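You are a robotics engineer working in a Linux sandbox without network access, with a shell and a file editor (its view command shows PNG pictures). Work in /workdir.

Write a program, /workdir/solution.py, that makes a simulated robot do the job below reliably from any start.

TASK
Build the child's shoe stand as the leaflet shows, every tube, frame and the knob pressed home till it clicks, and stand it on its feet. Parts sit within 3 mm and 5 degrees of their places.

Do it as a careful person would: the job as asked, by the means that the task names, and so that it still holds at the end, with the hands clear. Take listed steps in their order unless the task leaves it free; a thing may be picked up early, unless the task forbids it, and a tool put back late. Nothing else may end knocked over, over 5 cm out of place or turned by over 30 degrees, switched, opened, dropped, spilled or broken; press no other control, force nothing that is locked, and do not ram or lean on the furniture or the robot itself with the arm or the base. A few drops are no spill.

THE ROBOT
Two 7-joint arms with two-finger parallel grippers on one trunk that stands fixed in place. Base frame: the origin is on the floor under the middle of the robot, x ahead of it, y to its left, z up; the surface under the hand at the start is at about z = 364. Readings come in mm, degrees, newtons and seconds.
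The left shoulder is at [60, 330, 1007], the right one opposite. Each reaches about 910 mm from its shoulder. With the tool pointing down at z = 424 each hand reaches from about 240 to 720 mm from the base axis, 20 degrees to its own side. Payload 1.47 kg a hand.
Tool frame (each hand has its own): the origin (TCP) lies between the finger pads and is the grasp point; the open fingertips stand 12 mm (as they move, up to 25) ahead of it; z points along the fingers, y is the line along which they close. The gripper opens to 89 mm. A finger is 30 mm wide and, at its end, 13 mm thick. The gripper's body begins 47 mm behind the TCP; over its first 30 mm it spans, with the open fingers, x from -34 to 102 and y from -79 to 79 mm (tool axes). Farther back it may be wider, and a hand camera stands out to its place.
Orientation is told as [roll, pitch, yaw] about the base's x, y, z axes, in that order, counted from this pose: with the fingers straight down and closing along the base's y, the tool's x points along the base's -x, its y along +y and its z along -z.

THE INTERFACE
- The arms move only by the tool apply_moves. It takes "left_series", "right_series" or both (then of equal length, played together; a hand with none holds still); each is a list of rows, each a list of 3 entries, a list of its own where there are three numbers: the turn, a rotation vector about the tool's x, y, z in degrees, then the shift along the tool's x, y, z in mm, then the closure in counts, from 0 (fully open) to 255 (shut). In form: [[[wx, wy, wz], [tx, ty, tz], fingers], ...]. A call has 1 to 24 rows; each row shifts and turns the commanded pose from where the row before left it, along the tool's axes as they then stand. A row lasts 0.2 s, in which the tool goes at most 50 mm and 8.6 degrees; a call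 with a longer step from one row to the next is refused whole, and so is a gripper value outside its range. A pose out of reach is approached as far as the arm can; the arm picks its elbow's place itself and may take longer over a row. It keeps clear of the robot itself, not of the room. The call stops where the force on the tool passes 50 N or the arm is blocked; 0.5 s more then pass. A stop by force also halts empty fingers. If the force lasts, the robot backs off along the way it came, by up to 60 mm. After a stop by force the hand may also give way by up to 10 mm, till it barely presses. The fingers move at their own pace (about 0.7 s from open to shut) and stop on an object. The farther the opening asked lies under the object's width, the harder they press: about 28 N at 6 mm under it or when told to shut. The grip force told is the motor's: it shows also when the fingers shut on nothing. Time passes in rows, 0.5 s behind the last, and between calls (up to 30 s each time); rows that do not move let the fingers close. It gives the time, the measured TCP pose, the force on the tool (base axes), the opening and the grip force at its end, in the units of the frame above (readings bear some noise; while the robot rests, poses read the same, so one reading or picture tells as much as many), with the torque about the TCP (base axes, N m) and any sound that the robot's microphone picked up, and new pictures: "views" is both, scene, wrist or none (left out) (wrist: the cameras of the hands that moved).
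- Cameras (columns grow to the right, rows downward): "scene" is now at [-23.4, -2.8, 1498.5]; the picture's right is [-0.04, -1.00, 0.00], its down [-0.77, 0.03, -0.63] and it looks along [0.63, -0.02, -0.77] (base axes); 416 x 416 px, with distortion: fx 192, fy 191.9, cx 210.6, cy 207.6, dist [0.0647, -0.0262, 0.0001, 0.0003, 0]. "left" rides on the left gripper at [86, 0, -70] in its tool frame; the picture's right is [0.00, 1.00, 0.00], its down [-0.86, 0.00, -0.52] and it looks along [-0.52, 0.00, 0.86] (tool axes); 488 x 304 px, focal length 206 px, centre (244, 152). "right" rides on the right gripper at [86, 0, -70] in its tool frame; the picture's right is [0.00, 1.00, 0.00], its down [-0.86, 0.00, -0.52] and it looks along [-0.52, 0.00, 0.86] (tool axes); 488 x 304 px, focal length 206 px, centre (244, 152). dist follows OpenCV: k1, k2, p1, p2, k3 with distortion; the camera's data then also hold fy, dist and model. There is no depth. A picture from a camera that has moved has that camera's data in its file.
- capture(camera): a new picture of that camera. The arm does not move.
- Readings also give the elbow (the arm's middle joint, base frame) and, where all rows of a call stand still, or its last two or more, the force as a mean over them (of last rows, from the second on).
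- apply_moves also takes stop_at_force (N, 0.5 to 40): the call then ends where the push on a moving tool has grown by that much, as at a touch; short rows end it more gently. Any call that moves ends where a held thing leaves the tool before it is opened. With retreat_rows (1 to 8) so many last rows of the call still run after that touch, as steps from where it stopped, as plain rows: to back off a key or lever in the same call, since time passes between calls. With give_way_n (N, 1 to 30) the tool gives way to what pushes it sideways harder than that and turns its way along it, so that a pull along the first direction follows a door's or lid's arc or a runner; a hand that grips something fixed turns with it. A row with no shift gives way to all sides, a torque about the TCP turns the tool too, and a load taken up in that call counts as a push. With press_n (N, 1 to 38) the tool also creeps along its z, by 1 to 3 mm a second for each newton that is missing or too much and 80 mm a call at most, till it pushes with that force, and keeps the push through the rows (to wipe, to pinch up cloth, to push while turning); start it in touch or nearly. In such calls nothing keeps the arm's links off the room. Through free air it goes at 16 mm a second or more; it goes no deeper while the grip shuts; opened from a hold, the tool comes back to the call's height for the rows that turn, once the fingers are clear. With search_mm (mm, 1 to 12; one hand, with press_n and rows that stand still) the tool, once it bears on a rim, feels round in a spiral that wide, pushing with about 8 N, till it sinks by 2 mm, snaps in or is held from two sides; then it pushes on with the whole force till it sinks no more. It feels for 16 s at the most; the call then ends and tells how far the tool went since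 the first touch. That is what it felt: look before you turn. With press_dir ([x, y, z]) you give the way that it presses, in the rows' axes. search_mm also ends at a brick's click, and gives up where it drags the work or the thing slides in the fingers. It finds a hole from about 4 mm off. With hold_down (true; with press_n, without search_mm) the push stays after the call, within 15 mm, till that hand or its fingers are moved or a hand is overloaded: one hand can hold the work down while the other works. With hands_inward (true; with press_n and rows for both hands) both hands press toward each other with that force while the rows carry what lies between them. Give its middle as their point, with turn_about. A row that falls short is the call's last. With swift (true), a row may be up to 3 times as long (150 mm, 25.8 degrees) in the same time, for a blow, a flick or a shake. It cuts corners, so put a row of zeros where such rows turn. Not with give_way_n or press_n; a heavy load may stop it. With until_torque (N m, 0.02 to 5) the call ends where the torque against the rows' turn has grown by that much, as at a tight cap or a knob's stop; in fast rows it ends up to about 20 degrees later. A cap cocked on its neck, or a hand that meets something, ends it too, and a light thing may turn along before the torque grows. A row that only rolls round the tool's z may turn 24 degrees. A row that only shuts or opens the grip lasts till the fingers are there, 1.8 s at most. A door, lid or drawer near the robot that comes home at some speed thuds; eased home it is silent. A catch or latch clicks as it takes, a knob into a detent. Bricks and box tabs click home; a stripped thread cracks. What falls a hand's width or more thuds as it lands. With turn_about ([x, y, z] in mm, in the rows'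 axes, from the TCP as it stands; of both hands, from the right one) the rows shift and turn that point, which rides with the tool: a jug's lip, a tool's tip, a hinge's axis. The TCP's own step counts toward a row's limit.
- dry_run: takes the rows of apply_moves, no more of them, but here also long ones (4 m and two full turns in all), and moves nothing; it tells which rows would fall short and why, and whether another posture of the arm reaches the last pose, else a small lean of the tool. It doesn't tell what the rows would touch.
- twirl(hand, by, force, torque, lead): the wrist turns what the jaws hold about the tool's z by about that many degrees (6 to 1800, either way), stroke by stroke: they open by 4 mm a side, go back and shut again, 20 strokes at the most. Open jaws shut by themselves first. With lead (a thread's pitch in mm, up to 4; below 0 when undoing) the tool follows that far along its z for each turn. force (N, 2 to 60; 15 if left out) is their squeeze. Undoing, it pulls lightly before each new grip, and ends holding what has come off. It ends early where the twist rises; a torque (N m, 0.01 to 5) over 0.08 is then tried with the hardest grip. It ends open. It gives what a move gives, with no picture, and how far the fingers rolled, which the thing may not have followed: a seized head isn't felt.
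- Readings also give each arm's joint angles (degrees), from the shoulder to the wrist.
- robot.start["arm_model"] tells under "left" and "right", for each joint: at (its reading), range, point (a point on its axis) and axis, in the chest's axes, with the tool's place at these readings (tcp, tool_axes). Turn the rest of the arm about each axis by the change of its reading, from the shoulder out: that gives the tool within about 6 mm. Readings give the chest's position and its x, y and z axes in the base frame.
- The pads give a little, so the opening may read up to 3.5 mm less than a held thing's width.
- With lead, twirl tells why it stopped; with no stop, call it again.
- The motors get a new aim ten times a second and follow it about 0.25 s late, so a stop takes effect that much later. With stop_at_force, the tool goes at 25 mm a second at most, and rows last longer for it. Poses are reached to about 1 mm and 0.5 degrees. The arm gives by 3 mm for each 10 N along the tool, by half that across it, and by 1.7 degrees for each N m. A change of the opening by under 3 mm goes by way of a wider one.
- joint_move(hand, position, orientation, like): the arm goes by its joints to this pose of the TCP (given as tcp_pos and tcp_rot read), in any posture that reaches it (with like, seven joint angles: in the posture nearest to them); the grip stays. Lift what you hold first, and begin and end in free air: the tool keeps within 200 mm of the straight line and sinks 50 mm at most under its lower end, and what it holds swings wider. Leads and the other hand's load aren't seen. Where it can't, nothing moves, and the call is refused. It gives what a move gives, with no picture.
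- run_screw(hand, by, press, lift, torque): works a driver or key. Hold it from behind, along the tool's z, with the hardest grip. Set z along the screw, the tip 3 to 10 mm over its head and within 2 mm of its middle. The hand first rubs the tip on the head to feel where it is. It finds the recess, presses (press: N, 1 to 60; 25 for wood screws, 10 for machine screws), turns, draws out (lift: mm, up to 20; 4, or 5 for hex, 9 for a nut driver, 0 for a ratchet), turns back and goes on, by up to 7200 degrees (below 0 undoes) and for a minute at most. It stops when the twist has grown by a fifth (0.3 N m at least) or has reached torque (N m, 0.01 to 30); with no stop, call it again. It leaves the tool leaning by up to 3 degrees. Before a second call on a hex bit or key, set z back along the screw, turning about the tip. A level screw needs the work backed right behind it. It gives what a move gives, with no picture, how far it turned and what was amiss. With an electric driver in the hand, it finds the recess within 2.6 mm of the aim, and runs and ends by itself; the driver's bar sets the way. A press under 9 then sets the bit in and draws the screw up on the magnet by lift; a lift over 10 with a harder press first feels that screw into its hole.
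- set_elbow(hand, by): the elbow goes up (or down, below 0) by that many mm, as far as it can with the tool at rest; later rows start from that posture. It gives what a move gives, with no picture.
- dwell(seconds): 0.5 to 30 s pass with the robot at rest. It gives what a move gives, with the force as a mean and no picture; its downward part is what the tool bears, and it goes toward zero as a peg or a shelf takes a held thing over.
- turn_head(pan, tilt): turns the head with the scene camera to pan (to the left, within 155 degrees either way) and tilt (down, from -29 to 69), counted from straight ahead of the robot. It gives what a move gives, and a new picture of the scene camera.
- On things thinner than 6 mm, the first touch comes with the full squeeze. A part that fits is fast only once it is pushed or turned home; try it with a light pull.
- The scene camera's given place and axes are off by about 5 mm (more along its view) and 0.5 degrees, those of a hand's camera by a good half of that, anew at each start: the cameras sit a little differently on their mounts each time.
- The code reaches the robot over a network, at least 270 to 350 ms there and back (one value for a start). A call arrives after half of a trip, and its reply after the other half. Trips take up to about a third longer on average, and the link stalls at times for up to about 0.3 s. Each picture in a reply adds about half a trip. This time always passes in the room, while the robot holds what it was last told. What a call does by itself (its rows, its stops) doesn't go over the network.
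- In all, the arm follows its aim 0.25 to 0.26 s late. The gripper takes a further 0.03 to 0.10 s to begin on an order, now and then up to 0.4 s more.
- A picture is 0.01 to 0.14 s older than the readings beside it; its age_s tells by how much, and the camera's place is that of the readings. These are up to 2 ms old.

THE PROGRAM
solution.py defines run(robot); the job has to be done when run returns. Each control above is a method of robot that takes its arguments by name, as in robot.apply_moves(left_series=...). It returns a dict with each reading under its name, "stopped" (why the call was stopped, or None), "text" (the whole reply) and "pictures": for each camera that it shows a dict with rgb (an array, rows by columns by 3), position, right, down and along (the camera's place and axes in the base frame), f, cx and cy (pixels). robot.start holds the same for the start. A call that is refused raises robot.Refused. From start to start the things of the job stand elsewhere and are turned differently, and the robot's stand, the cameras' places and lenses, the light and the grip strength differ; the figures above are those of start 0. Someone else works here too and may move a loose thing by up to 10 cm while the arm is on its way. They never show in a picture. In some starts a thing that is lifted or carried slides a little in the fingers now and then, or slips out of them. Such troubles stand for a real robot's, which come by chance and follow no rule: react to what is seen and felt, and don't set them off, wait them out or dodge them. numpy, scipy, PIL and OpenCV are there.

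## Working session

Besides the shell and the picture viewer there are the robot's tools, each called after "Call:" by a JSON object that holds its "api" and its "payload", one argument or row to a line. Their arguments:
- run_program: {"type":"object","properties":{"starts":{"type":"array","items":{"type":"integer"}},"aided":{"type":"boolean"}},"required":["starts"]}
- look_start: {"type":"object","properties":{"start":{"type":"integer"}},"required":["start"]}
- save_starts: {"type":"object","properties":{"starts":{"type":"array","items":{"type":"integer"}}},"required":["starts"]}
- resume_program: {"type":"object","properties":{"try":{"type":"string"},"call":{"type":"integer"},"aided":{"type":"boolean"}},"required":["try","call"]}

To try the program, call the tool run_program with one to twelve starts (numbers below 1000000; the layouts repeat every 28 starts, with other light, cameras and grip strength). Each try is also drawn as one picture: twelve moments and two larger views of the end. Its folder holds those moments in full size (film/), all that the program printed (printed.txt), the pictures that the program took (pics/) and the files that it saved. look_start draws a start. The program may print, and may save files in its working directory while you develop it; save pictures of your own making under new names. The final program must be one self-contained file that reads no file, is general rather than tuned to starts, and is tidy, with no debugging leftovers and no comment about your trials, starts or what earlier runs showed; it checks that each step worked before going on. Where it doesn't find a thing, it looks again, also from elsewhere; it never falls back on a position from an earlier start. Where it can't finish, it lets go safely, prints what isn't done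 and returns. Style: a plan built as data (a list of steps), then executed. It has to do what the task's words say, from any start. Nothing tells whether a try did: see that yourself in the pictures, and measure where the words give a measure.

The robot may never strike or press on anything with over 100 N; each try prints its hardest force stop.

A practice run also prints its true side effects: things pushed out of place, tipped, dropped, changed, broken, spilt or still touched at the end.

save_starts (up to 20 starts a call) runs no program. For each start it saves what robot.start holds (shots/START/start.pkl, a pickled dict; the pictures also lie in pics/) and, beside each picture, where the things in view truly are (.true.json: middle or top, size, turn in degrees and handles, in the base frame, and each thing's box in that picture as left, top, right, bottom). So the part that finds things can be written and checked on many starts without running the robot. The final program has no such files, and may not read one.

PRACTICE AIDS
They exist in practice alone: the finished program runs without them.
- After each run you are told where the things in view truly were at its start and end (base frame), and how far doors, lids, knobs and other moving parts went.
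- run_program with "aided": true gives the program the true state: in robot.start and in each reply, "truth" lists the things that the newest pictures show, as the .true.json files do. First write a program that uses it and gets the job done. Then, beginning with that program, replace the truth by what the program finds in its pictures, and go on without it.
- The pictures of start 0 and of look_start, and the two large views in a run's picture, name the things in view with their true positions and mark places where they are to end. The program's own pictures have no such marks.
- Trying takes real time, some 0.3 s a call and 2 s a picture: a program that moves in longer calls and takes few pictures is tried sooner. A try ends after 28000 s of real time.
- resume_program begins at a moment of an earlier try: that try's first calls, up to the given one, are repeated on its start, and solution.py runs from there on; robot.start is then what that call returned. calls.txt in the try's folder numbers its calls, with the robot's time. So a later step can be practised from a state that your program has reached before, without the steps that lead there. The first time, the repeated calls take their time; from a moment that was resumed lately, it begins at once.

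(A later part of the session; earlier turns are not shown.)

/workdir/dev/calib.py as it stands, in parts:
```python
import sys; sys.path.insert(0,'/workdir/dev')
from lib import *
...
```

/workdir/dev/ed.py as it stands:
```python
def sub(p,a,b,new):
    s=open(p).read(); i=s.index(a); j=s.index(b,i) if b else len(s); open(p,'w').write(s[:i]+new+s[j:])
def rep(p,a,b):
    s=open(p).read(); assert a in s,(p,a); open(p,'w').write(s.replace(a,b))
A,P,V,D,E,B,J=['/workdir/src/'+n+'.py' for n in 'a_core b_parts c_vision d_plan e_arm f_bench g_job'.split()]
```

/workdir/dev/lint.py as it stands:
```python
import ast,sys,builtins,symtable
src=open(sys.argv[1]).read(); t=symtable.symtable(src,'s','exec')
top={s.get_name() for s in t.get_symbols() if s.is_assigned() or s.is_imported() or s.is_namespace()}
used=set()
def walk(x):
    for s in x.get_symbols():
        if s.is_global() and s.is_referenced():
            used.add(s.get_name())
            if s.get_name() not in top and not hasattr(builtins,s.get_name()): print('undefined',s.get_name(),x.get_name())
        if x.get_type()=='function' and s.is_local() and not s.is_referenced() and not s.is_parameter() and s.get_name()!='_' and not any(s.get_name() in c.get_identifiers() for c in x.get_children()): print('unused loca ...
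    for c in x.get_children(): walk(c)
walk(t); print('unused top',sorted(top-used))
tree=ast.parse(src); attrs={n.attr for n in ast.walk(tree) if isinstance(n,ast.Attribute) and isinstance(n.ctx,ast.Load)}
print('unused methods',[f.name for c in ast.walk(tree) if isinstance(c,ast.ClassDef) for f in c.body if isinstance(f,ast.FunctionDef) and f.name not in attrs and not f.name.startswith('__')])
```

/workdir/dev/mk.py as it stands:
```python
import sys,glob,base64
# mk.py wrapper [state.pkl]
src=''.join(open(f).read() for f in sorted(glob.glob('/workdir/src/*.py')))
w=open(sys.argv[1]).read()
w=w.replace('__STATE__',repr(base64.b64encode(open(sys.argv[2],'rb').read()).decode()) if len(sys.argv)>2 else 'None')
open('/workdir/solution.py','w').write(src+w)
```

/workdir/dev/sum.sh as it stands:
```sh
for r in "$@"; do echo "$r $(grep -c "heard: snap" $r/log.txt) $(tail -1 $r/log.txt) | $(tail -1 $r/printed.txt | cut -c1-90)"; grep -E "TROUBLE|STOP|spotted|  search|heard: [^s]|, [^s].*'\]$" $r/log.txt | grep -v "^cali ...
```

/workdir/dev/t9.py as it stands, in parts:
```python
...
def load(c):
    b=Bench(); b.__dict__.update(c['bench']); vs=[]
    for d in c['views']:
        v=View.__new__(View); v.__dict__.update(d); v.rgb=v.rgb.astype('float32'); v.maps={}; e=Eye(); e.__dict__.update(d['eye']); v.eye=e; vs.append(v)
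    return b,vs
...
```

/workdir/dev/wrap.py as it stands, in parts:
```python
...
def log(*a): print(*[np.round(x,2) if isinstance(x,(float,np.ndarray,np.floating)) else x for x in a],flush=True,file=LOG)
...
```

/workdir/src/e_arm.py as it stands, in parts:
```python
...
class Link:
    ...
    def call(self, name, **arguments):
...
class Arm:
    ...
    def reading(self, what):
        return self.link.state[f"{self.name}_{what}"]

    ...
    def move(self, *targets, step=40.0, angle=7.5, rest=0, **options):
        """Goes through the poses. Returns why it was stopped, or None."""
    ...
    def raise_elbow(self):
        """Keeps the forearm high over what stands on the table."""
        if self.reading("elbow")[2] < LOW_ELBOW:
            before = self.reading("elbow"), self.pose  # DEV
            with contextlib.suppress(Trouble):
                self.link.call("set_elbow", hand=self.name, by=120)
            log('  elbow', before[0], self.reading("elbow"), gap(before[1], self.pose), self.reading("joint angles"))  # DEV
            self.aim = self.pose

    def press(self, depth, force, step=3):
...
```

```bash
cd /workdir; cat > /tmp/e.py <<'E'
import sys; sys.path.insert(0,'/workdir/dev')
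from ed import *
rep(E,'''                self.link.call("set_elbow", hand=self.name, by=120)
''','''                self.link.call("set_elbow", hand=self.name, by=120)
            self.move(self.aim, rest=2)
''')
rep(E,'''self.reading("joint angles"))  # DEV
            self.aim = self.pose
''','''self.reading("joint angles"))  # DEV
''')
E
python /tmp/e.py; sed -n '/def raise_elbow/,/def press/p' src/e_arm.py; python dev/mk.py dev/wrap.py; python dev/lint.py solution.py | head
```

```text
    def raise_elbow(self):
        """Keeps the forearm high over what stands on the table."""
        if self.reading("elbow")[2] < LOW_ELBOW:
            before = self.reading("elbow"), self.pose  # DEV
            with contextlib.suppress(Trouble):
                self.link.call("set_elbow", hand=self.name, by=120)
            self.move(self.aim, rest=2)
            log('  elbow', before[0], self.reading("elbow"), gap(before[1], self.pose), self.reading("joint angles"))  # DEV

    def press(self, depth, force, step=3):
unused local side bar
unused local angles drum
unused local side finger_pieces
unused local span __init__
unused local elbow arm_balls
unused local share calibrate
unused local x standing_place
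unused local target views_of
unused local least attitudes
unused local cap grasp
```

Call:
{"api": "run_program", "payload": {
  "starts": [409,415,4000,4001,4002,4003,4004,4005,4006,4007,4008,4021],
  "aided": true
}}

```text
start 409: the program ran to its end; ended at 604 s after 319 calls; force stops 0; side effects: none; picture: runs/033_start409/film.png
truly, at the start (base frame, mm): blue side frame middle [722.0, 105.0, 750.0], turned -94.0 degrees; shelf tube middle [699.0, 298.0, 815.0], turned -97.0 degrees; shelf tube middle [705.0, 344.0, 815.0], turned -97.0 degrees; shelf tube middle [710.0, 391.0, 815.0], turned -97.0 degrees; shelf tube middle [716.0, 438.0, 815.0], turned -97.0 degrees; handrail tube middle [722.0, 484.0, 815.0], turned -97.0 degrees; white middle frame middle [887.0, 334.0, 755.0], turned -94.0 degrees; shelf tube middle [710.0, -81.0, 815.0], turned -90.0 degrees; shelf tube middle [710.0, -128.0, 815.0], turned -90.0 degrees; shelf tube middle [710.0, -175.0, 815.0], turned -90.0 degrees; shelf tube middle [710.0, -222.0, 815.0], turned -90.0 degrees; handrail tube middle [710.0, -269.0, 815.0], turned -90.0 degrees; red side frame middle [852.0, -145.0, 755.0], turned -94.0 degrees; hanging knob middle [664.0, -81.0, 782.0], turned 155.0 degrees; parts board middle [681.0, 395.0, 753.0], turned -97.0 degrees
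truly, at the end (base frame, mm): blue side frame middle [618.0, 102.0, 865.0], turned -108.0 degrees; shelf tube middle [687.0, 149.0, 785.0], turned -90.0 degrees; shelf tube middle [686.0, 53.0, 900.0], turned -90.0 degrees; shelf tube middle [687.0, 149.0, 900.0], turned -90.0 degrees; handrail tube middle [686.0, 101.0, 975.0], turned -90.0 degrees; white middle frame middle [759.0, 100.0, 865.0], turned -105.0 degrees; shelf tube middle [833.0, 148.0, 785.0], turned -90.0 degrees; shelf tube middle [833.0, 148.0, 900.0], turned -90.0 degrees; shelf tube middle [832.0, 52.0, 900.0], turned -90.0 degrees; handrail tube middle [832.0, 100.0, 975.0], turned -90.0 degrees; red side frame middle [905.0, 99.0, 865.0], turned 99.0 degrees; hanging knob middle [924.0, 99.0, 975.0], turned 90.0 degrees; parts board middle [680.0, 395.0, 753.0], turned -97.0 degrees
The shoe stand is built and stands on its feet.

start 415: the program ran to its end; ended at 633 s after 327 calls; force stops 0; side effects: none; picture: runs/033_start415/film.png
truly, at the start (base frame, mm): blue side frame middle [660.0, -95.0, 750.0], turned -90.0 degrees; shelf tube middle [628.0, 83.0, 815.0], turned -106.0 degrees; shelf tube middle [641.0, 129.0, 815.0], turned -106.0 degrees; shelf tube middle [653.0, 174.0, 815.0], turned -106.0 degrees; shelf tube middle [666.0, 219.0, 815.0], turned -106.0 degrees; handrail tube middle [679.0, 264.0, 815.0], turned -106.0 degrees; white middle frame middle [840.0, 244.0, 755.0], turned 83.0 degrees; shelf tube middle [678.0, -274.0, 815.0], turned -92.0 degrees; shelf tube middle [676.0, -321.0, 815.0], turned -92.0 degrees; shelf tube middle [674.0, -368.0, 815.0], turned -92.0 degrees; shelf tube middle [673.0, -415.0, 815.0], turned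 -92.0 degrees; handrail tube middle [671.0, -462.0, 815.0], turned -92.0 degrees; red side frame middle [808.0, -335.0, 755.0], turned -90.0 degrees; hanging knob middle [604.0, -339.0, 782.0], turned -90.0 degrees
truly, at the end (base frame, mm): blue side frame middle [574.0, -65.0, 865.0], turned -87.0 degrees; shelf tube middle [642.0, -112.0, 785.0], turned 89.0 degrees; shelf tube middle [641.0, -16.0, 785.0], turned -88.0 degrees; shelf tube middle [642.0, -113.0, 900.0], turned 90.0 degrees; shelf tube middle [641.0, -17.0, 900.0], turned 83.0 degrees; handrail tube middle [642.0, -65.0, 975.0], turned -89.0 degrees; white middle frame middle [715.0, -64.0, 865.0], turned -88.0 degrees; shelf tube middle [789.0, -111.0, 785.0], turned -89.0 degrees; shelf tube middle [788.0, -15.0, 900.0], turned -89.0 degrees; shelf tube middle [789.0, -111.0, 900.0], turned -89.0 degrees; handrail tube middle [788.0, -63.0, 975.0], turned -89.0 degrees; red side frame middle [861.0, -62.0, 865.0], turned 89.0 degrees; parts board middle [643.0, -367.0, 753.0], turned -92.0 degrees
The shoe stand is built and stands on its feet.

start 4000: the program ran to its end; ended at 610 s after 317 calls; force stops 0; side effects: none; picture: runs/033_start4000/film.png
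truly, at the start (base frame, mm): blue side frame middle [663.0, 40.0, 750.0], turned -85.0 degrees; shelf tube middle [646.0, 242.0, 815.0], turned -86.0 degrees; shelf tube middle [643.0, 288.0, 815.0], turned -86.0 degrees; shelf tube middle [639.0, 335.0, 815.0], turned -86.0 degrees; shelf tube middle [636.0, 382.0, 815.0], turned -86.0 degrees; handrail tube middle [633.0, 429.0, 815.0], turned -86.0 degrees; white middle frame middle [830.0, 357.0, 755.0], turned 107.0 degrees; shelf tube middle [671.0, -135.0, 815.0], turned -91.0 degrees; shelf tube middle [671.0, -182.0, 815.0], turned -91.0 degrees; shelf tube middle [670.0, -229.0, 815.0], turned -91.0 degrees; shelf tube middle [670.0, -276.0, 815.0], turned -91.0 degrees; handrail tube middle [669.0, -323.0, 815.0], turned -91.0 degrees; red side frame middle [833.0, -185.0, 755.0], turned -85.0 degrees; hanging knob middle [601.0, -126.0, 782.0], turned 94.0 degrees
truly, at the end (base frame, mm): blue side frame middle [566.0, 57.0, 865.0], turned 82.0 degrees; shelf tube middle [634.0, 9.0, 785.0], turned -89.0 degrees; shelf tube middle [635.0, 105.0, 785.0], turned -90.0 degrees; shelf tube middle [634.0, 9.0, 900.0], turned -87.0 degrees; shelf tube middle [635.0, 105.0, 900.0], turned -90.0 degrees; handrail tube middle [634.0, 57.0, 975.0], turned -90.0 degrees; white middle frame middle [708.0, 57.0, 865.0], turned -80.0 degrees; shelf tube middle [781.0, 105.0, 785.0], turned -90.0 degrees; shelf tube middle [781.0, 105.0, 900.0], turned -90.0 degrees; shelf tube middle [780.0, 9.0, 900.0], turned -90.0 degrees; handrail tube middle [781.0, 57.0, 975.0], turned -90.0 degrees; red side frame middle [853.0, 57.0, 865.0], turned 73.0 degrees; hanging knob middle [872.0, 57.0, 975.0], turned 90.0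 degrees; parts board middle [609.0, 333.0, 753.0], turned -86.0 degrees
The shoe stand is built and stands on its feet.

start 4001: the program ran to its end; ended at 696 s after 341 calls; force stops 0; side effects: none; picture: runs/033_start4001/film.png
truly, at the start (base frame, mm): blue side frame middle [656.0, 9.0, 750.0], turned -83.0 degrees; shelf tube middle [650.0, 196.0, 815.0], turned -89.0 degrees; shelf tube middle [649.0, 243.0, 815.0], turned -89.0 degrees; shelf tube middle [648.0, 290.0, 815.0], turned -89.0 degrees; shelf tube middle [647.0, 337.0, 815.0], turned -89.0 degrees; handrail tube middle [646.0, 384.0, 815.0], turned -89.0 degrees; white middle frame middle [793.0, 285.0, 755.0], turned 91.0 degrees; shelf tube middle [656.0, -182.0, 815.0], turned -86.0 degrees; shelf tube middle [659.0, -229.0, 815.0], turned -86.0 degrees; shelf tube middle [663.0, -276.0, 815.0], turned -86.0 degrees; shelf tube middle [666.0, -323.0, 815.0], turned -86.0 degrees; handrail tube middle [669.0, -369.0, 815.0], turned -86.0 degrees; red side frame middle [834.0, -340.0, 755.0], turned 83.0 degrees; hanging knob middle [595.0, -210.0, 782.0], turned -86.0 degrees
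truly, at the end (base frame, mm): blue side frame middle [570.0, 7.0, 865.0], turned 74.0 degrees; shelf tube middle [638.0, -42.0, 785.0], turned 84.0 degrees; shelf tube middle [638.0, 54.0, 785.0], turned -90.0 degrees; shelf tube middle [638.0, -41.0, 900.0], turned 89.0 degrees; shelf tube middle [638.0, 55.0, 900.0], turned -90.0 degrees; handrail tube middle [638.0, 7.0, 975.0], turned -90.0 degrees; white middle frame middle [711.0, 6.0, 865.0], turned 5.0 degrees; shelf tube middle [784.0, -42.0, 785.0], turned -90.0 degrees; shelf tube middle [785.0, 54.0, 900.0], turned -90.0 degrees; shelf tube middle [784.0, -42.0, 900.0], turned -90.0 degrees; handrail tube middle [784.0, 6.0, 975.0], turned -90.0 degrees; red side frame middle [857.0, 5.0, 865.0], turned -12.0 degrees; hanging knob middle [876.0, 5.0, 975.0], turned -90.0 degrees; parts board middle [618.0, 289.0, 753.0], turned -89.0 degrees; parts board middle [633.0, -278.0, 753.0], turned -86.0 degrees
The shoe stand is built and stands on its feet.

start 4002: the program ran to its end; ended at 587 s after 288 calls; force stops 0; side effects: none; picture: runs/033_start4002/film.png
truly, at the start (base frame, mm): blue side frame middle [694.0, -77.0, 750.0], turned -92.0 degrees; shelf tube middle [662.0, 102.0, 815.0], turned -93.0 degrees; shelf tube middle [665.0, 148.0, 815.0], turned -93.0 degrees; shelf tube middle [667.0, 195.0, 815.0], turned -93.0 degrees; shelf tube middle [670.0, 242.0, 815.0], turned -93.0 degrees; handrail tube middle [672.0, 289.0, 815.0], turned -93.0 degrees; white middle frame middle [850.0, 158.0, 755.0], turned -92.0 degrees; shelf tube middle [656.0, -273.0, 815.0], turned -84.0 degrees; shelf tube middle [660.0, -319.0, 815.0], turned -84.0 degrees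; shelf tube middle [665.0, -366.0, 815.0], turned -84.0 degrees; shelf tube middle [670.0, -413.0, 815.0], turned -84.0 degrees; handrail tube middle [675.0, -460.0, 815.0], turned -84.0 degrees; red side frame middle [835.0, -321.0, 755.0], turned -92.0 degrees; hanging knob middle [593.0, -375.0, 782.0], turned 142.0 degrees
truly, at the end (base frame, mm): blue side frame middle [581.0, -57.0, 865.0], turned 77.0 degrees; shelf tube middle [650.0, -104.0, 786.0], turned 88.0 degrees; shelf tube middle [649.0, -8.0, 785.0], turned -87.0 degrees; shelf tube middle [650.0, -103.0, 901.0], turned 90.0 degrees; shelf tube middle [649.0, -7.0, 900.0], turned 72.0 degrees; handrail tube middle [650.0, -55.0, 975.0], turned -89.0 degrees; white middle frame middle [722.0, -54.0, 865.0], turned 55.0 degrees; shelf tube middle [795.0, -6.0, 785.0], turned -89.0 degrees; shelf tube middle [796.0, -102.0, 785.0], turned -89.0 degrees; handrail tube middle [796.0, -53.0, 975.0], turned -89.0 degrees; red side frame middle [868.0, -52.0, 865.0], turned -31.0 degrees; hanging knob middle [887.0, -52.0, 975.0], turned 90.0 degrees; parts board middle [635.0, -369.0, 753.0], turned -84.0 degrees
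The shoe stand is built and stands on its feet.

start 4003: the program ran to its end; ended at 629 s after 314 calls; force stops 0; side effects: none; picture: runs/033_start4003/film.png
truly, at the start (base frame, mm): blue side frame middle [705.0, -78.0, 750.0], turned -88.0 degrees; shelf tube middle [660.0, 97.0, 815.0], turned -88.0 degrees; shelf tube middle [658.0, 144.0, 815.0], turned -88.0 degrees; shelf tube middle [656.0, 191.0, 815.0], turned -88.0 degrees; shelf tube middle [655.0, 238.0, 815.0], turned -88.0 degrees; handrail tube middle [653.0, 285.0, 815.0], turned -88.0 degrees; white middle frame middle [846.0, 167.0, 755.0], turned -88.0 degrees; shelf tube middle [663.0, -275.0, 815.0], turned -88.0 degrees; shelf tube middle [664.0, -322.0, 815.0], turned -88.0 degrees; shelf tube middle [665.0, -368.0, 815.0], turned -88.0 degrees; shelf tube middle [666.0, -415.0, 815.0], turned -88.0 degrees; handrail tube middle [668.0, -462.0, 815.0], turned -88.0 degrees; red side frame middle [859.0, -313.0, 755.0], turned -88.0 degrees; hanging knob middle [620.0, -452.0, 782.0], turned -12.0 degrees; parts board middle [635.0, -369.0, 753.0], turned -88.0 degrees
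truly, at the end (base frame, mm): blue side frame middle [575.0, -47.0, 865.0], turned 78.0 degrees; shelf tube middle [643.0, -95.0, 785.0], turned 89.0 degrees; shelf tube middle [643.0, 1.0, 785.0], turned -89.0 degrees; shelf tube middle [643.0, -95.0, 900.0], turned 89.0 degrees; shelf tube middle [643.0, 1.0, 900.0], turned -88.0 degrees; handrail tube middle [643.0, -47.0, 975.0], turned -90.0 degrees; white middle frame middle [716.0, -47.0, 865.0], turned 72.0 degrees; shelf tube middle [789.0, 0.0, 785.0], turned -92.0 degrees; shelf tube middle [789.0, -96.0, 785.0], turned -90.0 degrees; shelf tube middle [790.0, 0.0, 900.0], turned -90.0 degrees; shelf tube middle [789.0, -96.0, 900.0], turned -90.0 degrees; handrail tube middle [789.0, -48.0, 975.0], turned -90.0 degrees; red side frame middle [862.0, -48.0, 865.0], turned -62.0 degrees; parts board middle [635.0, -369.0, 753.0], turned -88.0 degrees
The shoe stand is built and stands on its feet.

start 4004: the program ran to its end; ended at 632 s after 304 calls; force stops 0; side effects: none; picture: runs/033_start4004/film.png
truly, at the start (base frame, mm): blue side frame middle [671.0, 3.0, 750.0], turned -90.0 degrees; shelf tube middle [651.0, 175.0, 815.0], turned -88.0 degrees; shelf tube middle [650.0, 222.0, 815.0], turned -88.0 degrees; shelf tube middle [648.0, 269.0, 815.0], turned -88.0 degrees; shelf tube middle [647.0, 316.0, 815.0], turned -88.0 degrees; handrail tube middle [646.0, 363.0, 815.0], turned -88.0 degrees; white middle frame middle [820.0, 243.0, 755.0], turned -90.0 degrees; shelf tube middle [678.0, -177.0, 815.0], turned -95.0 degrees; shelf tube middle [674.0, -223.0, 815.0], turned -95.0 degrees; shelf tube middle [671.0, -270.0, 815.0], turned -95.0 degrees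; shelf tube middle [667.0, -317.0, 815.0], turned -95.0 degrees; handrail tube middle [663.0, -364.0, 815.0], turned -95.0 degrees; red side frame middle [844.0, -315.0, 755.0], turned -101.0 degrees; hanging knob middle [600.0, -360.0, 782.0], turned -34.0 degrees
truly, at the end (base frame, mm): blue side frame middle [576.0, -7.0, 865.0], turned -77.0 degrees; shelf tube middle [644.0, -54.0, 785.0], turned -88.0 degrees; shelf tube middle [644.0, 42.0, 785.0], turned -89.0 degrees; shelf tube middle [645.0, -54.0, 900.0], turned 87.0 degrees; shelf tube middle [644.0, 42.0, 900.0], turned -89.0 degrees; handrail tube middle [644.0, -7.0, 975.0], turned -90.0 degrees; white middle frame middle [717.0, -6.0, 865.0], turned -8.0 degrees; shelf tube middle [790.0, 43.0, 785.0], turned 90.0 degrees; shelf tube middle [791.0, -53.0, 785.0], turned -90.0 degrees; shelf tube middle [790.0, 43.0, 900.0], turned -90.0 degrees; shelf tube middle [791.0, -53.0, 900.0], turned -90.0 degrees; handrail tube middle [790.0, -5.0, 975.0], turned -90.0 degrees; red side frame middle [863.0, -5.0, 865.0], turned 50.0 degrees; hanging knob middle [882.0, -5.0, 975.0], turned 103.0 degrees; parts board middle [619.0, 268.0, 753.0], turned -88.0 degrees; parts board middle [641.0, -268.0, 753.0], turned -95.0 degrees
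The shoe stand is built and stands on its feet.

start 4005: the program ran to its end; ended at 569 s after 294 calls; force stops 0; side effects: none; picture: runs/033_start4005/film.png
truly, at the start (base frame, mm): blue side frame middle [631.0, -15.0, 750.0], turned -93.0 degrees; shelf tube middle [643.0, 203.0, 815.0], turned -84.0 degrees; shelf tube middle [638.0, 250.0, 815.0], turned -84.0 degrees; shelf tube middle [632.0, 297.0, 815.0], turned -84.0 degrees; shelf tube middle [627.0, 344.0, 815.0], turned -84.0 degrees; handrail tube middle [622.0, 390.0, 815.0], turned -84.0 degrees; white middle frame middle [791.0, 217.0, 755.0], turned -93.0 degrees; shelf tube middle [642.0, -192.0, 815.0], turned -75.0 degrees; shelf tube middle [654.0, -238.0, 815.0], turned -75.0 degrees; shelf tube middle [666.0, -283.0, 815.0], turned -75.0 degrees; shelf tube middle [678.0, -329.0, 815.0], turned -75.0 degrees; handrail tube middle [690.0, -374.0, 815.0], turned -75.0 degrees; red side frame middle [837.0, -237.0, 755.0], turned 95.0 degrees; hanging knob middle [610.0, -235.0, 782.0], turned 84.0 degrees
truly, at the end (base frame, mm): blue side frame middle [568.0, -25.0, 865.0], turned 79.0 degrees; shelf tube middle [635.0, -73.0, 785.0], turned 31.0 degrees; shelf tube middle [636.0, 23.0, 785.0], turned -90.0 degrees; shelf tube middle [635.0, -73.0, 900.0], turned 89.0 degrees; shelf tube middle [636.0, 23.0, 900.0], turned -89.0 degrees; handrail tube middle [636.0, -25.0, 975.0], turned -90.0 degrees; white middle frame middle [709.0, -26.0, 865.0], turned 74.0 degrees; shelf tube middle [782.0, 22.0, 785.0], turned -90.0 degrees; shelf tube middle [782.0, 22.0, 900.0], turned -90.0 degrees; shelf tube middle [782.0, -74.0, 900.0], turned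 -90.0 degrees; handrail tube middle [782.0, -26.0, 975.0], turned -90.0 degrees; red side frame middle [854.0, -26.0, 865.0], turned -66.0 degrees; parts board middle [603.0, 294.0, 753.0], turned -84.0 degrees; parts board middle [637.0, -291.0, 753.0], turned -75.0 degrees
The shoe stand is built and stands on its feet.

start 4006: the program ran to its end; ended at 580 s after 296 calls; force stops 0; side effects: none; picture: runs/033_start4006/film.png
truly, at the start (base frame, mm): blue side frame middle [695.0, -86.0, 750.0], turned -91.0 degrees; shelf tube middle [639.0, 90.0, 815.0], turned -85.0 degrees; shelf tube middle [635.0, 136.0, 815.0], turned -85.0 degrees; shelf tube middle [632.0, 183.0, 815.0], turned -85.0 degrees; shelf tube middle [628.0, 230.0, 815.0], turned -85.0 degrees; handrail tube middle [624.0, 277.0, 815.0], turned -85.0 degrees; white middle frame middle [848.0, 151.0, 755.0], turned -91.0 degrees; shelf tube middle [654.0, -268.0, 815.0], turned -85.0 degrees; shelf tube middle [658.0, -315.0, 815.0], turned -85.0 degrees; shelf tube middle [662.0, -362.0, 815.0], turned -85.0 degrees; shelf tube middle [665.0, -408.0, 815.0], turned -85.0 degrees; handrail tube middle [669.0, -455.0, 815.0], turned -85.0 degrees; red side frame middle [837.0, -329.0, 755.0], turned -91.0 degrees; hanging knob middle [617.0, -301.0, 782.0], turned 140.0 degrees
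truly, at the end (base frame, mm): blue side frame middle [567.0, -57.0, 865.0], turned 74.0 degrees; shelf tube middle [635.0, -105.0, 785.0], turned 86.0 degrees; shelf tube middle [635.0, -9.0, 785.0], turned -89.0 degrees; shelf tube middle [635.0, -105.0, 900.0], turned 89.0 degrees; shelf tube middle [635.0, -9.0, 900.0], turned -82.0 degrees; handrail tube middle [635.0, -57.0, 975.0], turned -90.0 degrees; white middle frame middle [708.0, -57.0, 865.0], turned 42.0 degrees; shelf tube middle [781.0, -9.0, 785.0], turned -90.0 degrees; shelf tube middle [781.0, -105.0, 785.0], turned -90.0 degrees; shelf tube middle [781.0, -9.0, 900.0], turned -90.0 degrees; shelf tube middle [782.0, -105.0, 900.0], turned -90.0 degrees; handrail tube middle [781.0, -57.0, 975.0], turned -90.0 degrees; red side frame middle [854.0, -57.0, 865.0], turned -11.0 degrees; hanging knob middle [873.0, -57.0, 975.0], turned 90.0 degrees; parts board middle [631.0, -364.0, 753.0], turned -85.0 degrees
The shoe stand is built and stands on its feet.

start 4007: the program ran to its end; ended at 611 s after 320 calls; force stops 0; side effects: none; picture: runs/033_start4007/film.png
truly, at the start (base frame, mm): blue side frame middle [685.0, -9.0, 750.0], turned -3.0 degrees; shelf tube middle [626.0, 188.0, 815.0], turned -100.0 degrees; shelf tube middle [634.0, 234.0, 815.0], turned -100.0 degrees; shelf tube middle [643.0, 280.0, 815.0], turned -100.0 degrees; shelf tube middle [651.0, 326.0, 815.0], turned -100.0 degrees; handrail tube middle [660.0, 373.0, 815.0], turned -100.0 degrees; white middle frame middle [808.0, 245.0, 755.0], turned -90.0 degrees; shelf tube middle [669.0, -185.0, 815.0], turned -92.0 degrees; shelf tube middle [668.0, -232.0, 815.0], turned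 -92.0 degrees; shelf tube middle [666.0, -279.0, 815.0], turned -92.0 degrees; shelf tube middle [664.0, -326.0, 815.0], turned -92.0 degrees; handrail tube middle [662.0, -372.0, 815.0], turned -92.0 degrees; red side frame middle [857.0, -258.0, 755.0], turned -106.0 degrees; hanging knob middle [600.0, -192.0, 782.0], turned -137.0 degrees; parts board middle [636.0, -277.0, 753.0], turned -92.0 degrees
truly, at the end (base frame, mm): blue side frame middle [554.0, 10.0, 865.0], turned 133.0 degrees; shelf tube middle [621.0, -38.0, 785.0], turned -89.0 degrees; shelf tube middle [622.0, 58.0, 785.0], turned -90.0 degrees; shelf tube middle [621.0, -38.0, 900.0], turned 89.0 degrees; shelf tube middle [622.0, 58.0, 900.0], turned -90.0 degrees; handrail tube middle [622.0, 10.0, 975.0], turned -90.0 degrees; white middle frame middle [695.0, 10.0, 865.0], turned -98.0 degrees; shelf tube middle [768.0, -39.0, 785.0], turned -90.0 degrees; shelf tube middle [768.0, 57.0, 900.0], turned -90.0 degrees; shelf tube middle [768.0, -39.0, 900.0], turned -90.0 degrees; handrail tube middle [768.0, 9.0, 975.0], turned -90.0 degrees; red side frame middle [840.0, 9.0, 865.0], turned 95.0 degrees; hanging knob middle [859.0, 9.0, 975.0], turned -90.0 degrees; parts board middle [613.0, 286.0, 753.0], turned -100.0 degrees; parts board middle [636.0, -276.0, 753.0], turned -92.0 degrees
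The shoe stand is built and stands on its feet.

start 4008: the program ran to its end; ended at 612 s after 309 calls; force stops 0; side effects: none; picture: runs/033_start4008/film.png
truly, at the start (base frame, mm): blue side frame middle [687.0, -67.0, 750.0], turned -88.0 degrees; shelf tube middle [675.0, 154.0, 815.0], turned -86.0 degrees; shelf tube middle [671.0, 201.0, 815.0], turned -86.0 degrees; shelf tube middle [668.0, 247.0, 815.0], turned -86.0 degrees; shelf tube middle [664.0, 294.0, 815.0], turned -86.0 degrees; handrail tube middle [661.0, 341.0, 815.0], turned -86.0 degrees; white middle frame middle [828.0, 178.0, 755.0], turned -88.0 degrees; shelf tube middle [663.0, -245.0, 815.0], turned -92.0 degrees; shelf tube middle [661.0, -292.0, 815.0], turned -92.0 degrees; shelf tube middle [660.0, -339.0, 815.0], turned -92.0 degrees; shelf tube middle [658.0, -386.0, 815.0], turned -92.0 degrees; handrail tube middle [657.0, -432.0, 815.0], turned -92.0 degrees; red side frame middle [842.0, -302.0, 755.0], turned -88.0 degrees; hanging knob middle [603.0, -432.0, 782.0], turned 146.0 degrees
truly, at the end (base frame, mm): blue side frame middle [571.0, -49.0, 865.0], turned -178.0 degrees; shelf tube middle [638.0, -98.0, 785.0], turned 88.0 degrees; shelf tube middle [639.0, -2.0, 785.0], turned -90.0 degrees; shelf tube middle [638.0, -98.0, 900.0], turned 89.0 degrees; shelf tube middle [639.0, -2.0, 900.0], turned -85.0 degrees; handrail tube middle [639.0, -50.0, 975.0], turned -90.0 degrees; white middle frame middle [712.0, -50.0, 865.0], turned 111.0 degrees; shelf tube middle [785.0, -3.0, 785.0], turned -90.0 degrees; shelf tube middle [785.0, -99.0, 785.0], turned -90.0 degrees; shelf tube middle [785.0, -3.0, 900.0], turned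 -90.0 degrees; shelf tube middle [785.0, -99.0, 900.0], turned -90.0 degrees; handrail tube middle [785.0, -51.0, 975.0], turned -90.0 degrees; red side frame middle [858.0, -51.0, 865.0], turned -103.0 degrees; parts board middle [632.0, -339.0, 753.0], turned -91.0 degrees
The shoe stand is built and stands on its feet.

start 4021: the program ran to its end; ended at 640 s after 330 calls; force stops 0; side effects: none; picture: runs/033_start4021/film.png
truly, at the start (base frame, mm): blue side frame middle [722.0, 105.0, 750.0], turned -94.0 degrees; shelf tube middle [716.0, 438.0, 815.0], turned -97.0 degrees; handrail tube middle [722.0, 484.0, 815.0], turned -97.0 degrees; white middle frame middle [887.0, 334.0, 755.0], turned -94.0 degrees; shelf tube middle [710.0, -128.0, 815.0], turned -90.0 degrees; shelf tube middle [710.0, -175.0, 815.0], turned -90.0 degrees; shelf tube middle [710.0, -222.0, 815.0], turned -90.0 degrees; handrail tube middle [710.0, -269.0, 815.0], turned -90.0 degrees; red side frame middle [852.0, -145.0, 755.0], turned -94.0 degrees
truly, at the end (base frame, mm): blue side frame middle [620.0, 102.0, 865.0], turned -114.0 degrees; shelf tube middle [688.0, 150.0, 785.0], turned -90.0 degrees; shelf tube middle [688.0, 54.0, 900.0], turned -89.0 degrees; shelf tube middle [688.0, 150.0, 900.0], turned -90.0 degrees; handrail tube middle [688.0, 102.0, 975.0], turned -90.0 degrees; white middle frame middle [761.0, 102.0, 865.0], turned -108.0 degrees; shelf tube middle [834.0, 150.0, 785.0], turned -90.0 degrees; shelf tube middle [834.0, 150.0, 900.0], turned -90.0 degrees; shelf tube middle [834.0, 54.0, 900.0], turned -90.0 degrees; handrail tube middle [834.0, 102.0, 975.0], turned -90.0 degrees; red side frame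 middle [907.0, 102.0, 865.0], turned 101.0 degrees; hanging knob middle [925.0, 103.0, 975.0], turned 90.0 degrees; parts board middle [680.0, 394.0, 753.0], turned -97.0 degrees
The shoe stand is built and stands on its feet.
```

```bash
cd /workdir; W=130 N=8 bash dev/sum.sh runs/033*; grep -h "elbow" runs/033*/log.txt | cut -c1-110 | head; grep -h "search\|regrip" runs/033*/log.txt | cut -c1-100
```

```text
runs/033_start4000 13 end 317 967 | The shoe stand is built and stands on its feet.
runs/033_start4001 13 end 341 1105 | The shoe stand is built and stands on its feet.
      TROUBLE 41 the blue frame slipped from the fingers
         # 163 ['heard: thud']
      TROUBLE 163 the white frame slipped from the fingers
runs/033_start4002 13 end 288 917 | The shoe stand is built and stands on its feet.
runs/033_start4003 13 end 314 1021 | The shoe stand is built and stands on its feet.
runs/033_start4004 13 end 304 1029 | The shoe stand is built and stands on its feet.
        search [-4.81 -3.13 14.14] [ 2.2 -0.4  7.5] 0
      TROUBLE 158 a shelf tube did not click home
runs/033_start4005 13 end 294 889 | The shoe stand is built and stands on its feet.
runs/033_start4006 13 end 296 901 | The shoe stand is built and stands on its feet.
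runs/033_start4007 13 end 320 956 | The shoe stand is built and stands on its feet.
runs/033_start4008 13 end 309 930 | The shoe stand is built and stands on its feet.
runs/033_start4021 13 end 330 1012 | The shoe stand is built and stands on its feet.
runs/033_start409 13 end 319 949 | The shoe stand is built and stands on its feet.
runs/033_start415 13 end 327 981 | The shoe stand is built and stands on its feet.
         spotted red 379 0.83 [-10.08   0.55   0.39]
  elbow [313.0, -189.9, 1087.3] [317.2, -210.4, 1092.0] (0.45825756949555174, 0.07653667818130713) [29.4, 63.8
  elbow [339.6, -417.6, 1064.4] [337.6, -358.5, 1117.2] (1.1224972160322149, 0.14142134726242292) [-9.7, 58.9,
  elbow [344.2, 352.2, 1099.6] [299.7, 243.7, 1160.5] (0.4898979485565893, 0.11399934275101488) [17.6, 48.2, 8
  elbow [341.4, 274.9, 1097.8] [341.4, 274.9, 1097.8] (0.3316624790355297, 0.0) [9.6, 62.1, 9.8, 60.2, -36.5, 
  elbow [317.5, -450.5, 1093.5] [329.3, -389.1, 1127.4] (0.4898979485566078, 0.1927246223038806) [-14.7, 56.1,
  elbow [331.2, -240.1, 1094.5] [327.7, -240.5, 1096.0] (0.2236067977500203, 0.0) [16.5, 62.7, 11.0, 47.6, -1.
  elbow [283.6, -149.8, 1085.2] [283.6, -149.8, 1085.2] (1.5033296378372925, 0.0) [43.7, 65.6, -27.0, 48.4, 16
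  elbow [344.1, 347.1, 1088.8] [297.2, 238.5, 1163.7] (0.5385164807134515, 0.0) [18.7, 48.6, 12.9, 81.3, 19.5,
  elbow [342.6, -362.0, 1094.5] [342.6, -364.7, 1093.8] (0.9695359714833338, 0.10000000000000331) [-7.8, 63.3,
  elbow [344.8, 344.2, 1097.8] [339.8, 346.1, 1096.6] (1.9849433241279484, 0.0) [-4.7, 62.4, 9.4, 64.2, -14.2,
  search [-4.81 -3.13 14.14] [ 2.2 -0.4  7.5] 0
```

```bash
cd /workdir; grep -B12 -A14 "TROUBLE 158" runs/033_start4004/log.txt | cut -c1-170; cat dev/nat.py; python dev/nat.py | tail -40
```

```text
   see blue 179 0.93 [-0.33  0.35  0.19]
   # 135 ['heard: snap']
  press 5 [ 0.48  0.61 -1.17] [ 0.1  0.2 -0.1] 12.1 1
   see white 429 0.94 [ 0.02 -0.25 -0.09]
== 8 press a lower shelf tube into the white frame call 138 t 287.2 465
   see right 137 1.0 [-0.88 -0.79 -0.91]
  took shelf 13.1 [ 0.98 -0.82 -0.61 -0.15  0.2  -0.21]
   see white 138 0.88 [ 0.06 -0.41 -0.01]
  press 10 [-0.41 -0.14 15.43] [0.  0.7 0.8] 12.2 0
   see white 141 0.9 [ 0.41 -0.06  0.28]
  press 10 [-0.31 -0.13 15.54] [0.3 0.1 1.9] 12.2 0
  search [-4.81 -3.13 14.14] [ 2.2 -0.4  7.5] 0
TROUBLE 158 a shelf tube did not click home
  recover shelf 12.2 [ 774.26   40.21 1038.81  179.7   -35.3   -20.9 ]
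  handover 12.4 12.6 [ 0.26  0.87 -0.15  0.36  0.02 -0.21] [-3.4 -0.4  0.3] [11.8, -4.8, 5.7, 113.6, 88.4, 42.2, -26.5] [-3.8, 1.7, 14.8, 107.3, 72.1, 62.4, 76.4]
  gauge -11.77 [-0.1  0.3  0.6] [ 632.   -438.    740.      0.      0.     78.04]
   see white 16 0.73 [8.46 1.3  0.71]
  find white [698.3   -3.83 876.  ] [ 688.56   -6.39  876.      0.     -0.   -178.98] 262 0.78
   see white 30 0.91 [-0.64  0.13 -0.27]
   # 185 ['heard: snap']
  press 10 [ 0.36  0.76 -0.04] [0.7 0.2 0.2] 12.4 1
== 9 press the other lower shelf tube into the white frame call 187 t 399.2 650
   see right 89 1.0 [-0.71 -0.7   0.21]
  took shelf 12.6 [ 1.32  0.66  0.75 -0.03 -0.1   0.04]
   see white 99 0.69 [0.91 0.34 0.19]
   # 199 ['heard: snap']
  press 10 [ 0.28  0.03 -1.17] [ 0.  -0.8  1.2] 12.6 1
import glob,re,os
rows=[];tot=0
for d in sorted(glob.glob('/workdir/runs/0[1-9]*')):
    if not os.path.exists(d+'/log.txt'): continue
    L=open(d+'/log.txt').read().split('\n')
    step=None;inj=False;ev=[]
    for l in L:
        if l.startswith('=='): step=int(l.split()[1]); inj=False; first=True
        if re.search('DROP|LEAN|PIVOT',l): inj=True
        if l.startswith('TROUBLE') and not inj and first:
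            first=False; ev.append([step,l[8:70]])
        if l.startswith('  recover') and ev and len(ev[-1])==2 and ev[-1][0]==step: ev[-1].append(re.sub(' +',' ',l[10:])[:42])
    steps=[int(l.split()[1]) for l in L if l.startswith('==')]
    p=open(d+'/printed.txt').read() if os.path.exists(d+'/printed.txt') else ''
    for e in ev:
        fail=('Stopped' in p and e[0]==steps[-1])
        if 'slip' in e[1] or fail: print(d[14:],e[0],'FAIL' if fail else 'ok',re.sub('from the fingers|the |a ','',e[1]),*e[2:])
011_start213 2 FAIL 46 left arm did not get there (out of reach) tube 13.0 [784.25 47.33 921.71 179.7 -25.4
011_start216 13 FAIL 204 something was in way of left hand red 12.0 [ 724.52 116.52 1070.71 -180. -72
011_start218 11 FAIL 192 right arm did not get there (out of reach) tube 12.7 [ 609.09 -51.04 1070.63 179.9 -2
011_start219 2 FAIL 67 blue frame did not stay in place tube 13.1 [634.36 -35.57 930.97 179.7 -35.
012_start287 6 ok 98 tube slipped  tube 0.0 [ 533.26 -1.73 919.69 -179.9 -24.
012_start287 12 FAIL 183 no tube is left within reach
012_start300 0 FAIL 3 turn_head was refused: no such method
019_start1008 4 ok 94 shelf tube slipped  shelf 0.0 [610.87 -48.29 920.09 179.6 -24.
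019_start1008 11 FAIL 215 no tube is left within reach
019_start1012 9 ok 172 shelf tube slipped  shelf 0.0 [ 662.21 -291.31 920.2 179.9 -24
019_start1012 11 FAIL 206 no tube is left within reach
019_start1015 13 FAIL 252 right arm did not get there (out of reach) red 11.9 [ 602.87 3.8 1184.4 -179.5 -25.1 
019_start50028 14 FAIL 296 knob did not click home knob 26.8 [ 514.86 81.79 1094.03 179.7 -20
020_start50028 6 ok 248 handrail tube slipped  handrail 0.1 [ 545.51 134.6 922.38 -179.7 
020_start50030 1 ok 43 blue frame slipped  blue 0.0 [ 630.13 -20.06 819.5 -179.8 -20.
022_start50037 14 FAIL 313 knob did not click home knob 26.3 [ 521.44 -25.09 1089.15 179.7 -1
023_start700046 15 FAIL 559 hand did not get hold of handrail red 0.0 [535.32 9.45 929.91 -0.3 -59.7 178
023_start700049 3 ok 75 shelf tube slipped  shelf 0.0 [729.6 56.84 919.68 179.9 -24.8 
023_start700050 6 ok 123 handrail tube slipped  handrail 0.1 [535.73 -4.04 924.95 180. -24
023_start700050 15 FAIL 704 red frame slipped  red 5.3 [ 755.33 -2.55 1068.61 -169.7 -35.
023_start700052 7 ok 141 white frame slipped  white 0.0 [818.14 388.66 943.29 179.8 -19.
023_start700052 15 FAIL 437 hand did not get hold of handrail red 0.0 [ 528.94 38.67 931.47 0. -59.8 -17
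024_start2817 7 ok 135 white frame slipped  white 0.0 [ 878.19 299.81 886.68 -179.8 -4
024_start2827 4 ok 90 shelf tube slipped  shelf 0.0 [645.8 -85.04 921.12 180. -25.1 
024_start2827 11 ok 256 shelf tube slipped  shelf 0.4 [ 647.47 -91.58 1070.47 -179.4 -
025_start2806 None ok 119 handrail tube slipped  handrail 0.0 [583.91 4.74 921.26 180. -25.
026_start9 10 ok 255 shelf tube slipped  shelf 0.0 [ 671.02 -363.04 922.11 -179.8 -
027_start12 7 ok 138 white frame slipped  white 0.3 [ 846.92 204.63 879.57 -179.9 -3
030_start3000 10 ok 204 shelf tube slipped  shelf 0.1 [ 658.38 -335.98 922.52 -179.9 -
030_start3005 12 FAIL 215 handrail tube slipped  handrail 0.0 [ 545.6 -77.9 1064.89 179.7 -
030_start3006 7 ok 146 white frame slipped  white 0.1 [756.24 270.07 842.1 179.7 -25.1
032_start3010 6 ok 124 handrail tube slipped  handrail 0.0 [ 588.26 -2.74 922.07 -179.8 
032_start3010 7 ok 214 white frame slipped  white 0.0 [ 857.66 308.34 818.56 -179.7 -2
032_start409 13 FAIL 241 no way was found for red frame
032_start412 13 ok 227 red frame slipped  red 0.0 [ 808.13 -171.63 845.97 180. -35.1
032_start418 9 ok 189 shelf tube slipped  shelf 0.0 [ 757.5 -111.68 1068.41 180. -24
032_start419 7 ok 141 white frame slipped  white 0.1 [845.54 133.18 886.08 179.5 -40.
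032_start419 13 ok 297 red frame slipped  red 0.1 [ 758.62 -285.37 845.22 -179.7 -25
033_start4001 1 ok 41 blue frame slipped  blue 0.0 [661.37 -25.67 823.76 179.9 -20. 
033_start4001 7 ok 163 white frame slipped  white 0.0 [ 716.54 272.23 941.6 -179.7 -30
```

```bash
cd /workdir; python - <<'E'
import pickle
L=pickle.load(open('/workdir/runs/032_start418/log.pkl','rb'))
last=None
for n,name,k,r in L:
    if 186<=n<=326 and name=='capture':
        T=[(t['name'][:5],[round(x) for x in t['centre']],t.get('yaw'),t.get('tilt')) for t in r.get('truth') or [] if ('shelf' in t['name'] and t['centre'][2]<800) or 'red' in t['name']]
        print(n,k['camera'][0],T)
E
awk '/== 9 /,/== 10 /' runs/032_start418/log.txt | grep "slanted\|find" | cut -c1-130
```

```text
190 r [('shelf', [773, -124, 758], 101.0, 100), ('red s', [835, -321, 755], -92.0, 0)]
197 r [('shelf', [773, -124, 758], 101.0, 100), ('red s', [835, -321, 755], -92.0, 0)]
205 r [('shelf', [773, -124, 758], 101.0, 100), ('red s', [835, -321, 755], -92.0, 0)]
215 r [('shelf', [773, -124, 758], 101.0, 100), ('red s', [835, -321, 755], -92.0, 0)]
218 r [('shelf', [773, -124, 758], 101.0, 100), ('red s', [835, -321, 755], -92.0, 0)]
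221 r [('shelf', [773, -124, 758], 101.0, 100), ('red s', [835, -321, 755], -92.0, 0)]
226 r [('shelf', [773, -124, 758], 101.0, 100), ('red s', [835, -321, 755], -92.0, 0)]
229 r [('shelf', [773, -124, 758], 101.0, 100), ('red s', [835, -321, 755], -92.0, 0)]
232 r [('shelf', [773, -124, 758], 101.0, 100), ('red s', [835, -321, 755], -92.0, 0)]
235 r [('shelf', [773, -124, 758], 101.0, 100), ('red s', [835, -321, 755], -92.0, 0)]
238 r [('shelf', [773, -124, 758], 101.0, 100), ('red s', [835, -321, 755], -92.0, 0)]
241 r [('shelf', [773, -124, 758], 101.0, 100), ('red s', [835, -321, 755], -92.0, 0)]
244 r [('shelf', [773, -124, 758], 101.0, 100), ('red s', [835, -321, 755], -92.0, 0)]
247 r [('shelf', [773, -124, 758], 101.0, 100), ('red s', [835, -321, 755], -92.0, 0)]
250 r [('shelf', [773, -124, 758], 101.0, 100), ('red s', [835, -321, 755], -92.0, 0)]
253 r [('shelf', [773, -124, 758], 101.0, 100), ('red s', [835, -321, 755], -92.0, 0)]
256 r [('shelf', [773, -124, 758], 101.0, 100), ('red s', [835, -321, 755], -92.0, 0)]
259 r [('shelf', [773, -124, 758], 101.0, 100), ('red s', [835, -321, 755], -92.0, 0)]
262 r [('shelf', [773, -124, 758], 101.0, 100), ('red s', [835, -321, 755], -92.0, 0)]
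265 r [('shelf', [773, -124, 758], 101.0, 100), ('red s', [835, -321, 755], -92.0, 0)]
268 r [('shelf', [773, -124, 758], 101.0, 100), ('red s', [835, -321, 755], -92.0, 0)]
272 l [('shelf', [773, -124, 758], 101.0, 100), ('red s', [835, -321, 755], -92.0, 0)]
275 l [('shelf', [773, -124, 758], 101.0, 100), ('red s', [835, -321, 755], -92.0, 0)]
278 l [('shelf', [773, -124, 758], 101.0, 100), ('red s', [835, -321, 755], -92.0, 0)]
281 l [('shelf', [773, -124, 758], 101.0, 100), ('red s', [835, -321, 755], -92.0, 0)]
284 l [('shelf', [773, -124, 758], 101.0, 100), ('red s', [835, -321, 755], -92.0, 0)]
287 l [('shelf', [773, -124, 758], 101.0, 100), ('red s', [835, -321, 755], -92.0, 0)]
291 r [('shelf', [773, -124, 758], 101.0, 100), ('red s', [835, -321, 755], -92.0, 0)]
294 r [('shelf', [773, -124, 758], 101.0, 100), ('red s', [835, -321, 755], -92.0, 0)]
297 r [('shelf', [773, -124, 758], 101.0, 100), ('red s', [835, -321, 755], -92.0, 0)]
300 r [('shelf', [773, -124, 758], 101.0, 100), ('red s', [835, -321, 755], -92.0, 0)]
303 r [('shelf', [773, -124, 758], 101.0, 100), ('red s', [835, -321, 755], -92.0, 0)]
306 r [('shelf', [773, -124, 758], 101.0, 100), ('red s', [835, -321, 755], -92.0, 0)]
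310 l [('shelf', [773, -124, 758], 101.0, 100), ('red s', [835, -321, 755], -92.0, 0)]
313 l [('shelf', [773, -124, 758], 101.0, 100), ('red s', [835, -321, 755], -92.0, 0)]
316 l [('shelf', [773, -124, 758], 101.0, 100), ('red s', [835, -321, 755], -92.0, 0)]
319 l [('shelf', [773, -124, 758], 101.0, 100), ('red s', [835, -321, 755], -92.0, 0)]
322 l [('shelf', [773, -124, 758], 101.0, 100), ('red s', [835, -321, 755], -92.0, 0)]
325 l [('shelf', [773, -124, 758], 101.0, 100), ('red s', [835, -321, 755], -92.0, 0)]
     slanted 139 0.9 [ 840.09 -102.1   743.84   14.99   79.21 -147.1 ]
  find shelf [ 708.42 -215.18  742.5 ] [ 840.09 -102.1   743.84   14.99   79.21 -147.1 ] 139 0.9
     slanted None
  find shelf [ 774.48 -122.98  756.49] None
     slanted 121 0.31 [ 893.23 -152.32  888.67   85.71   16.16  -92.78]
  find shelf [844. -92. 740.] None
     slanted 153 0.45 [ 555.12 -144.75  894.38  -88.68  -21.22  -91.97]
  find shelf [608. -92. 740.] None
     slanted 27 0.1 [ 968.29 -354.41  745.2     2.17   71.06  -94.17]
  find shelf [ 844. -298.  740.] None
     slanted 114 0.45 [ 518.06 -226.46  759.86  -94.38   40.12  176.14]
  find shelf [ 608. -298.  740.] None
     slanted 54 0.24 [1020.51  144.77  773.36  -97.87   80.52  126.81]
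  find shelf [844. 114. 740.] None
     slanted 116 0.54 [ 503.3    99.32  740.63 -107.97   60.2   164.48]
  find shelf [608. 114. 740.] None
     slanted 126 0.46 [ 941.18 -639.59  736.04   68.46   89.93 -111.41]
  find shelf [ 844. -504.  740.] None
     slanted 143 0.52 [ 649.6  -640.48  735.38  -93.48   86.18   86.54]
  find shelf [ 608. -504.  740.] None
     slanted 30 0.17 [ 777.18  488.99  727.65 -167.88   66.51   75.22]
  find shelf [844. 320. 740.] None
     slanted 86 0.49 [ 519.44  202.46  784.9  -171.03   65.61   91.1 ]
  find shelf [608. 320. 740.] None
```

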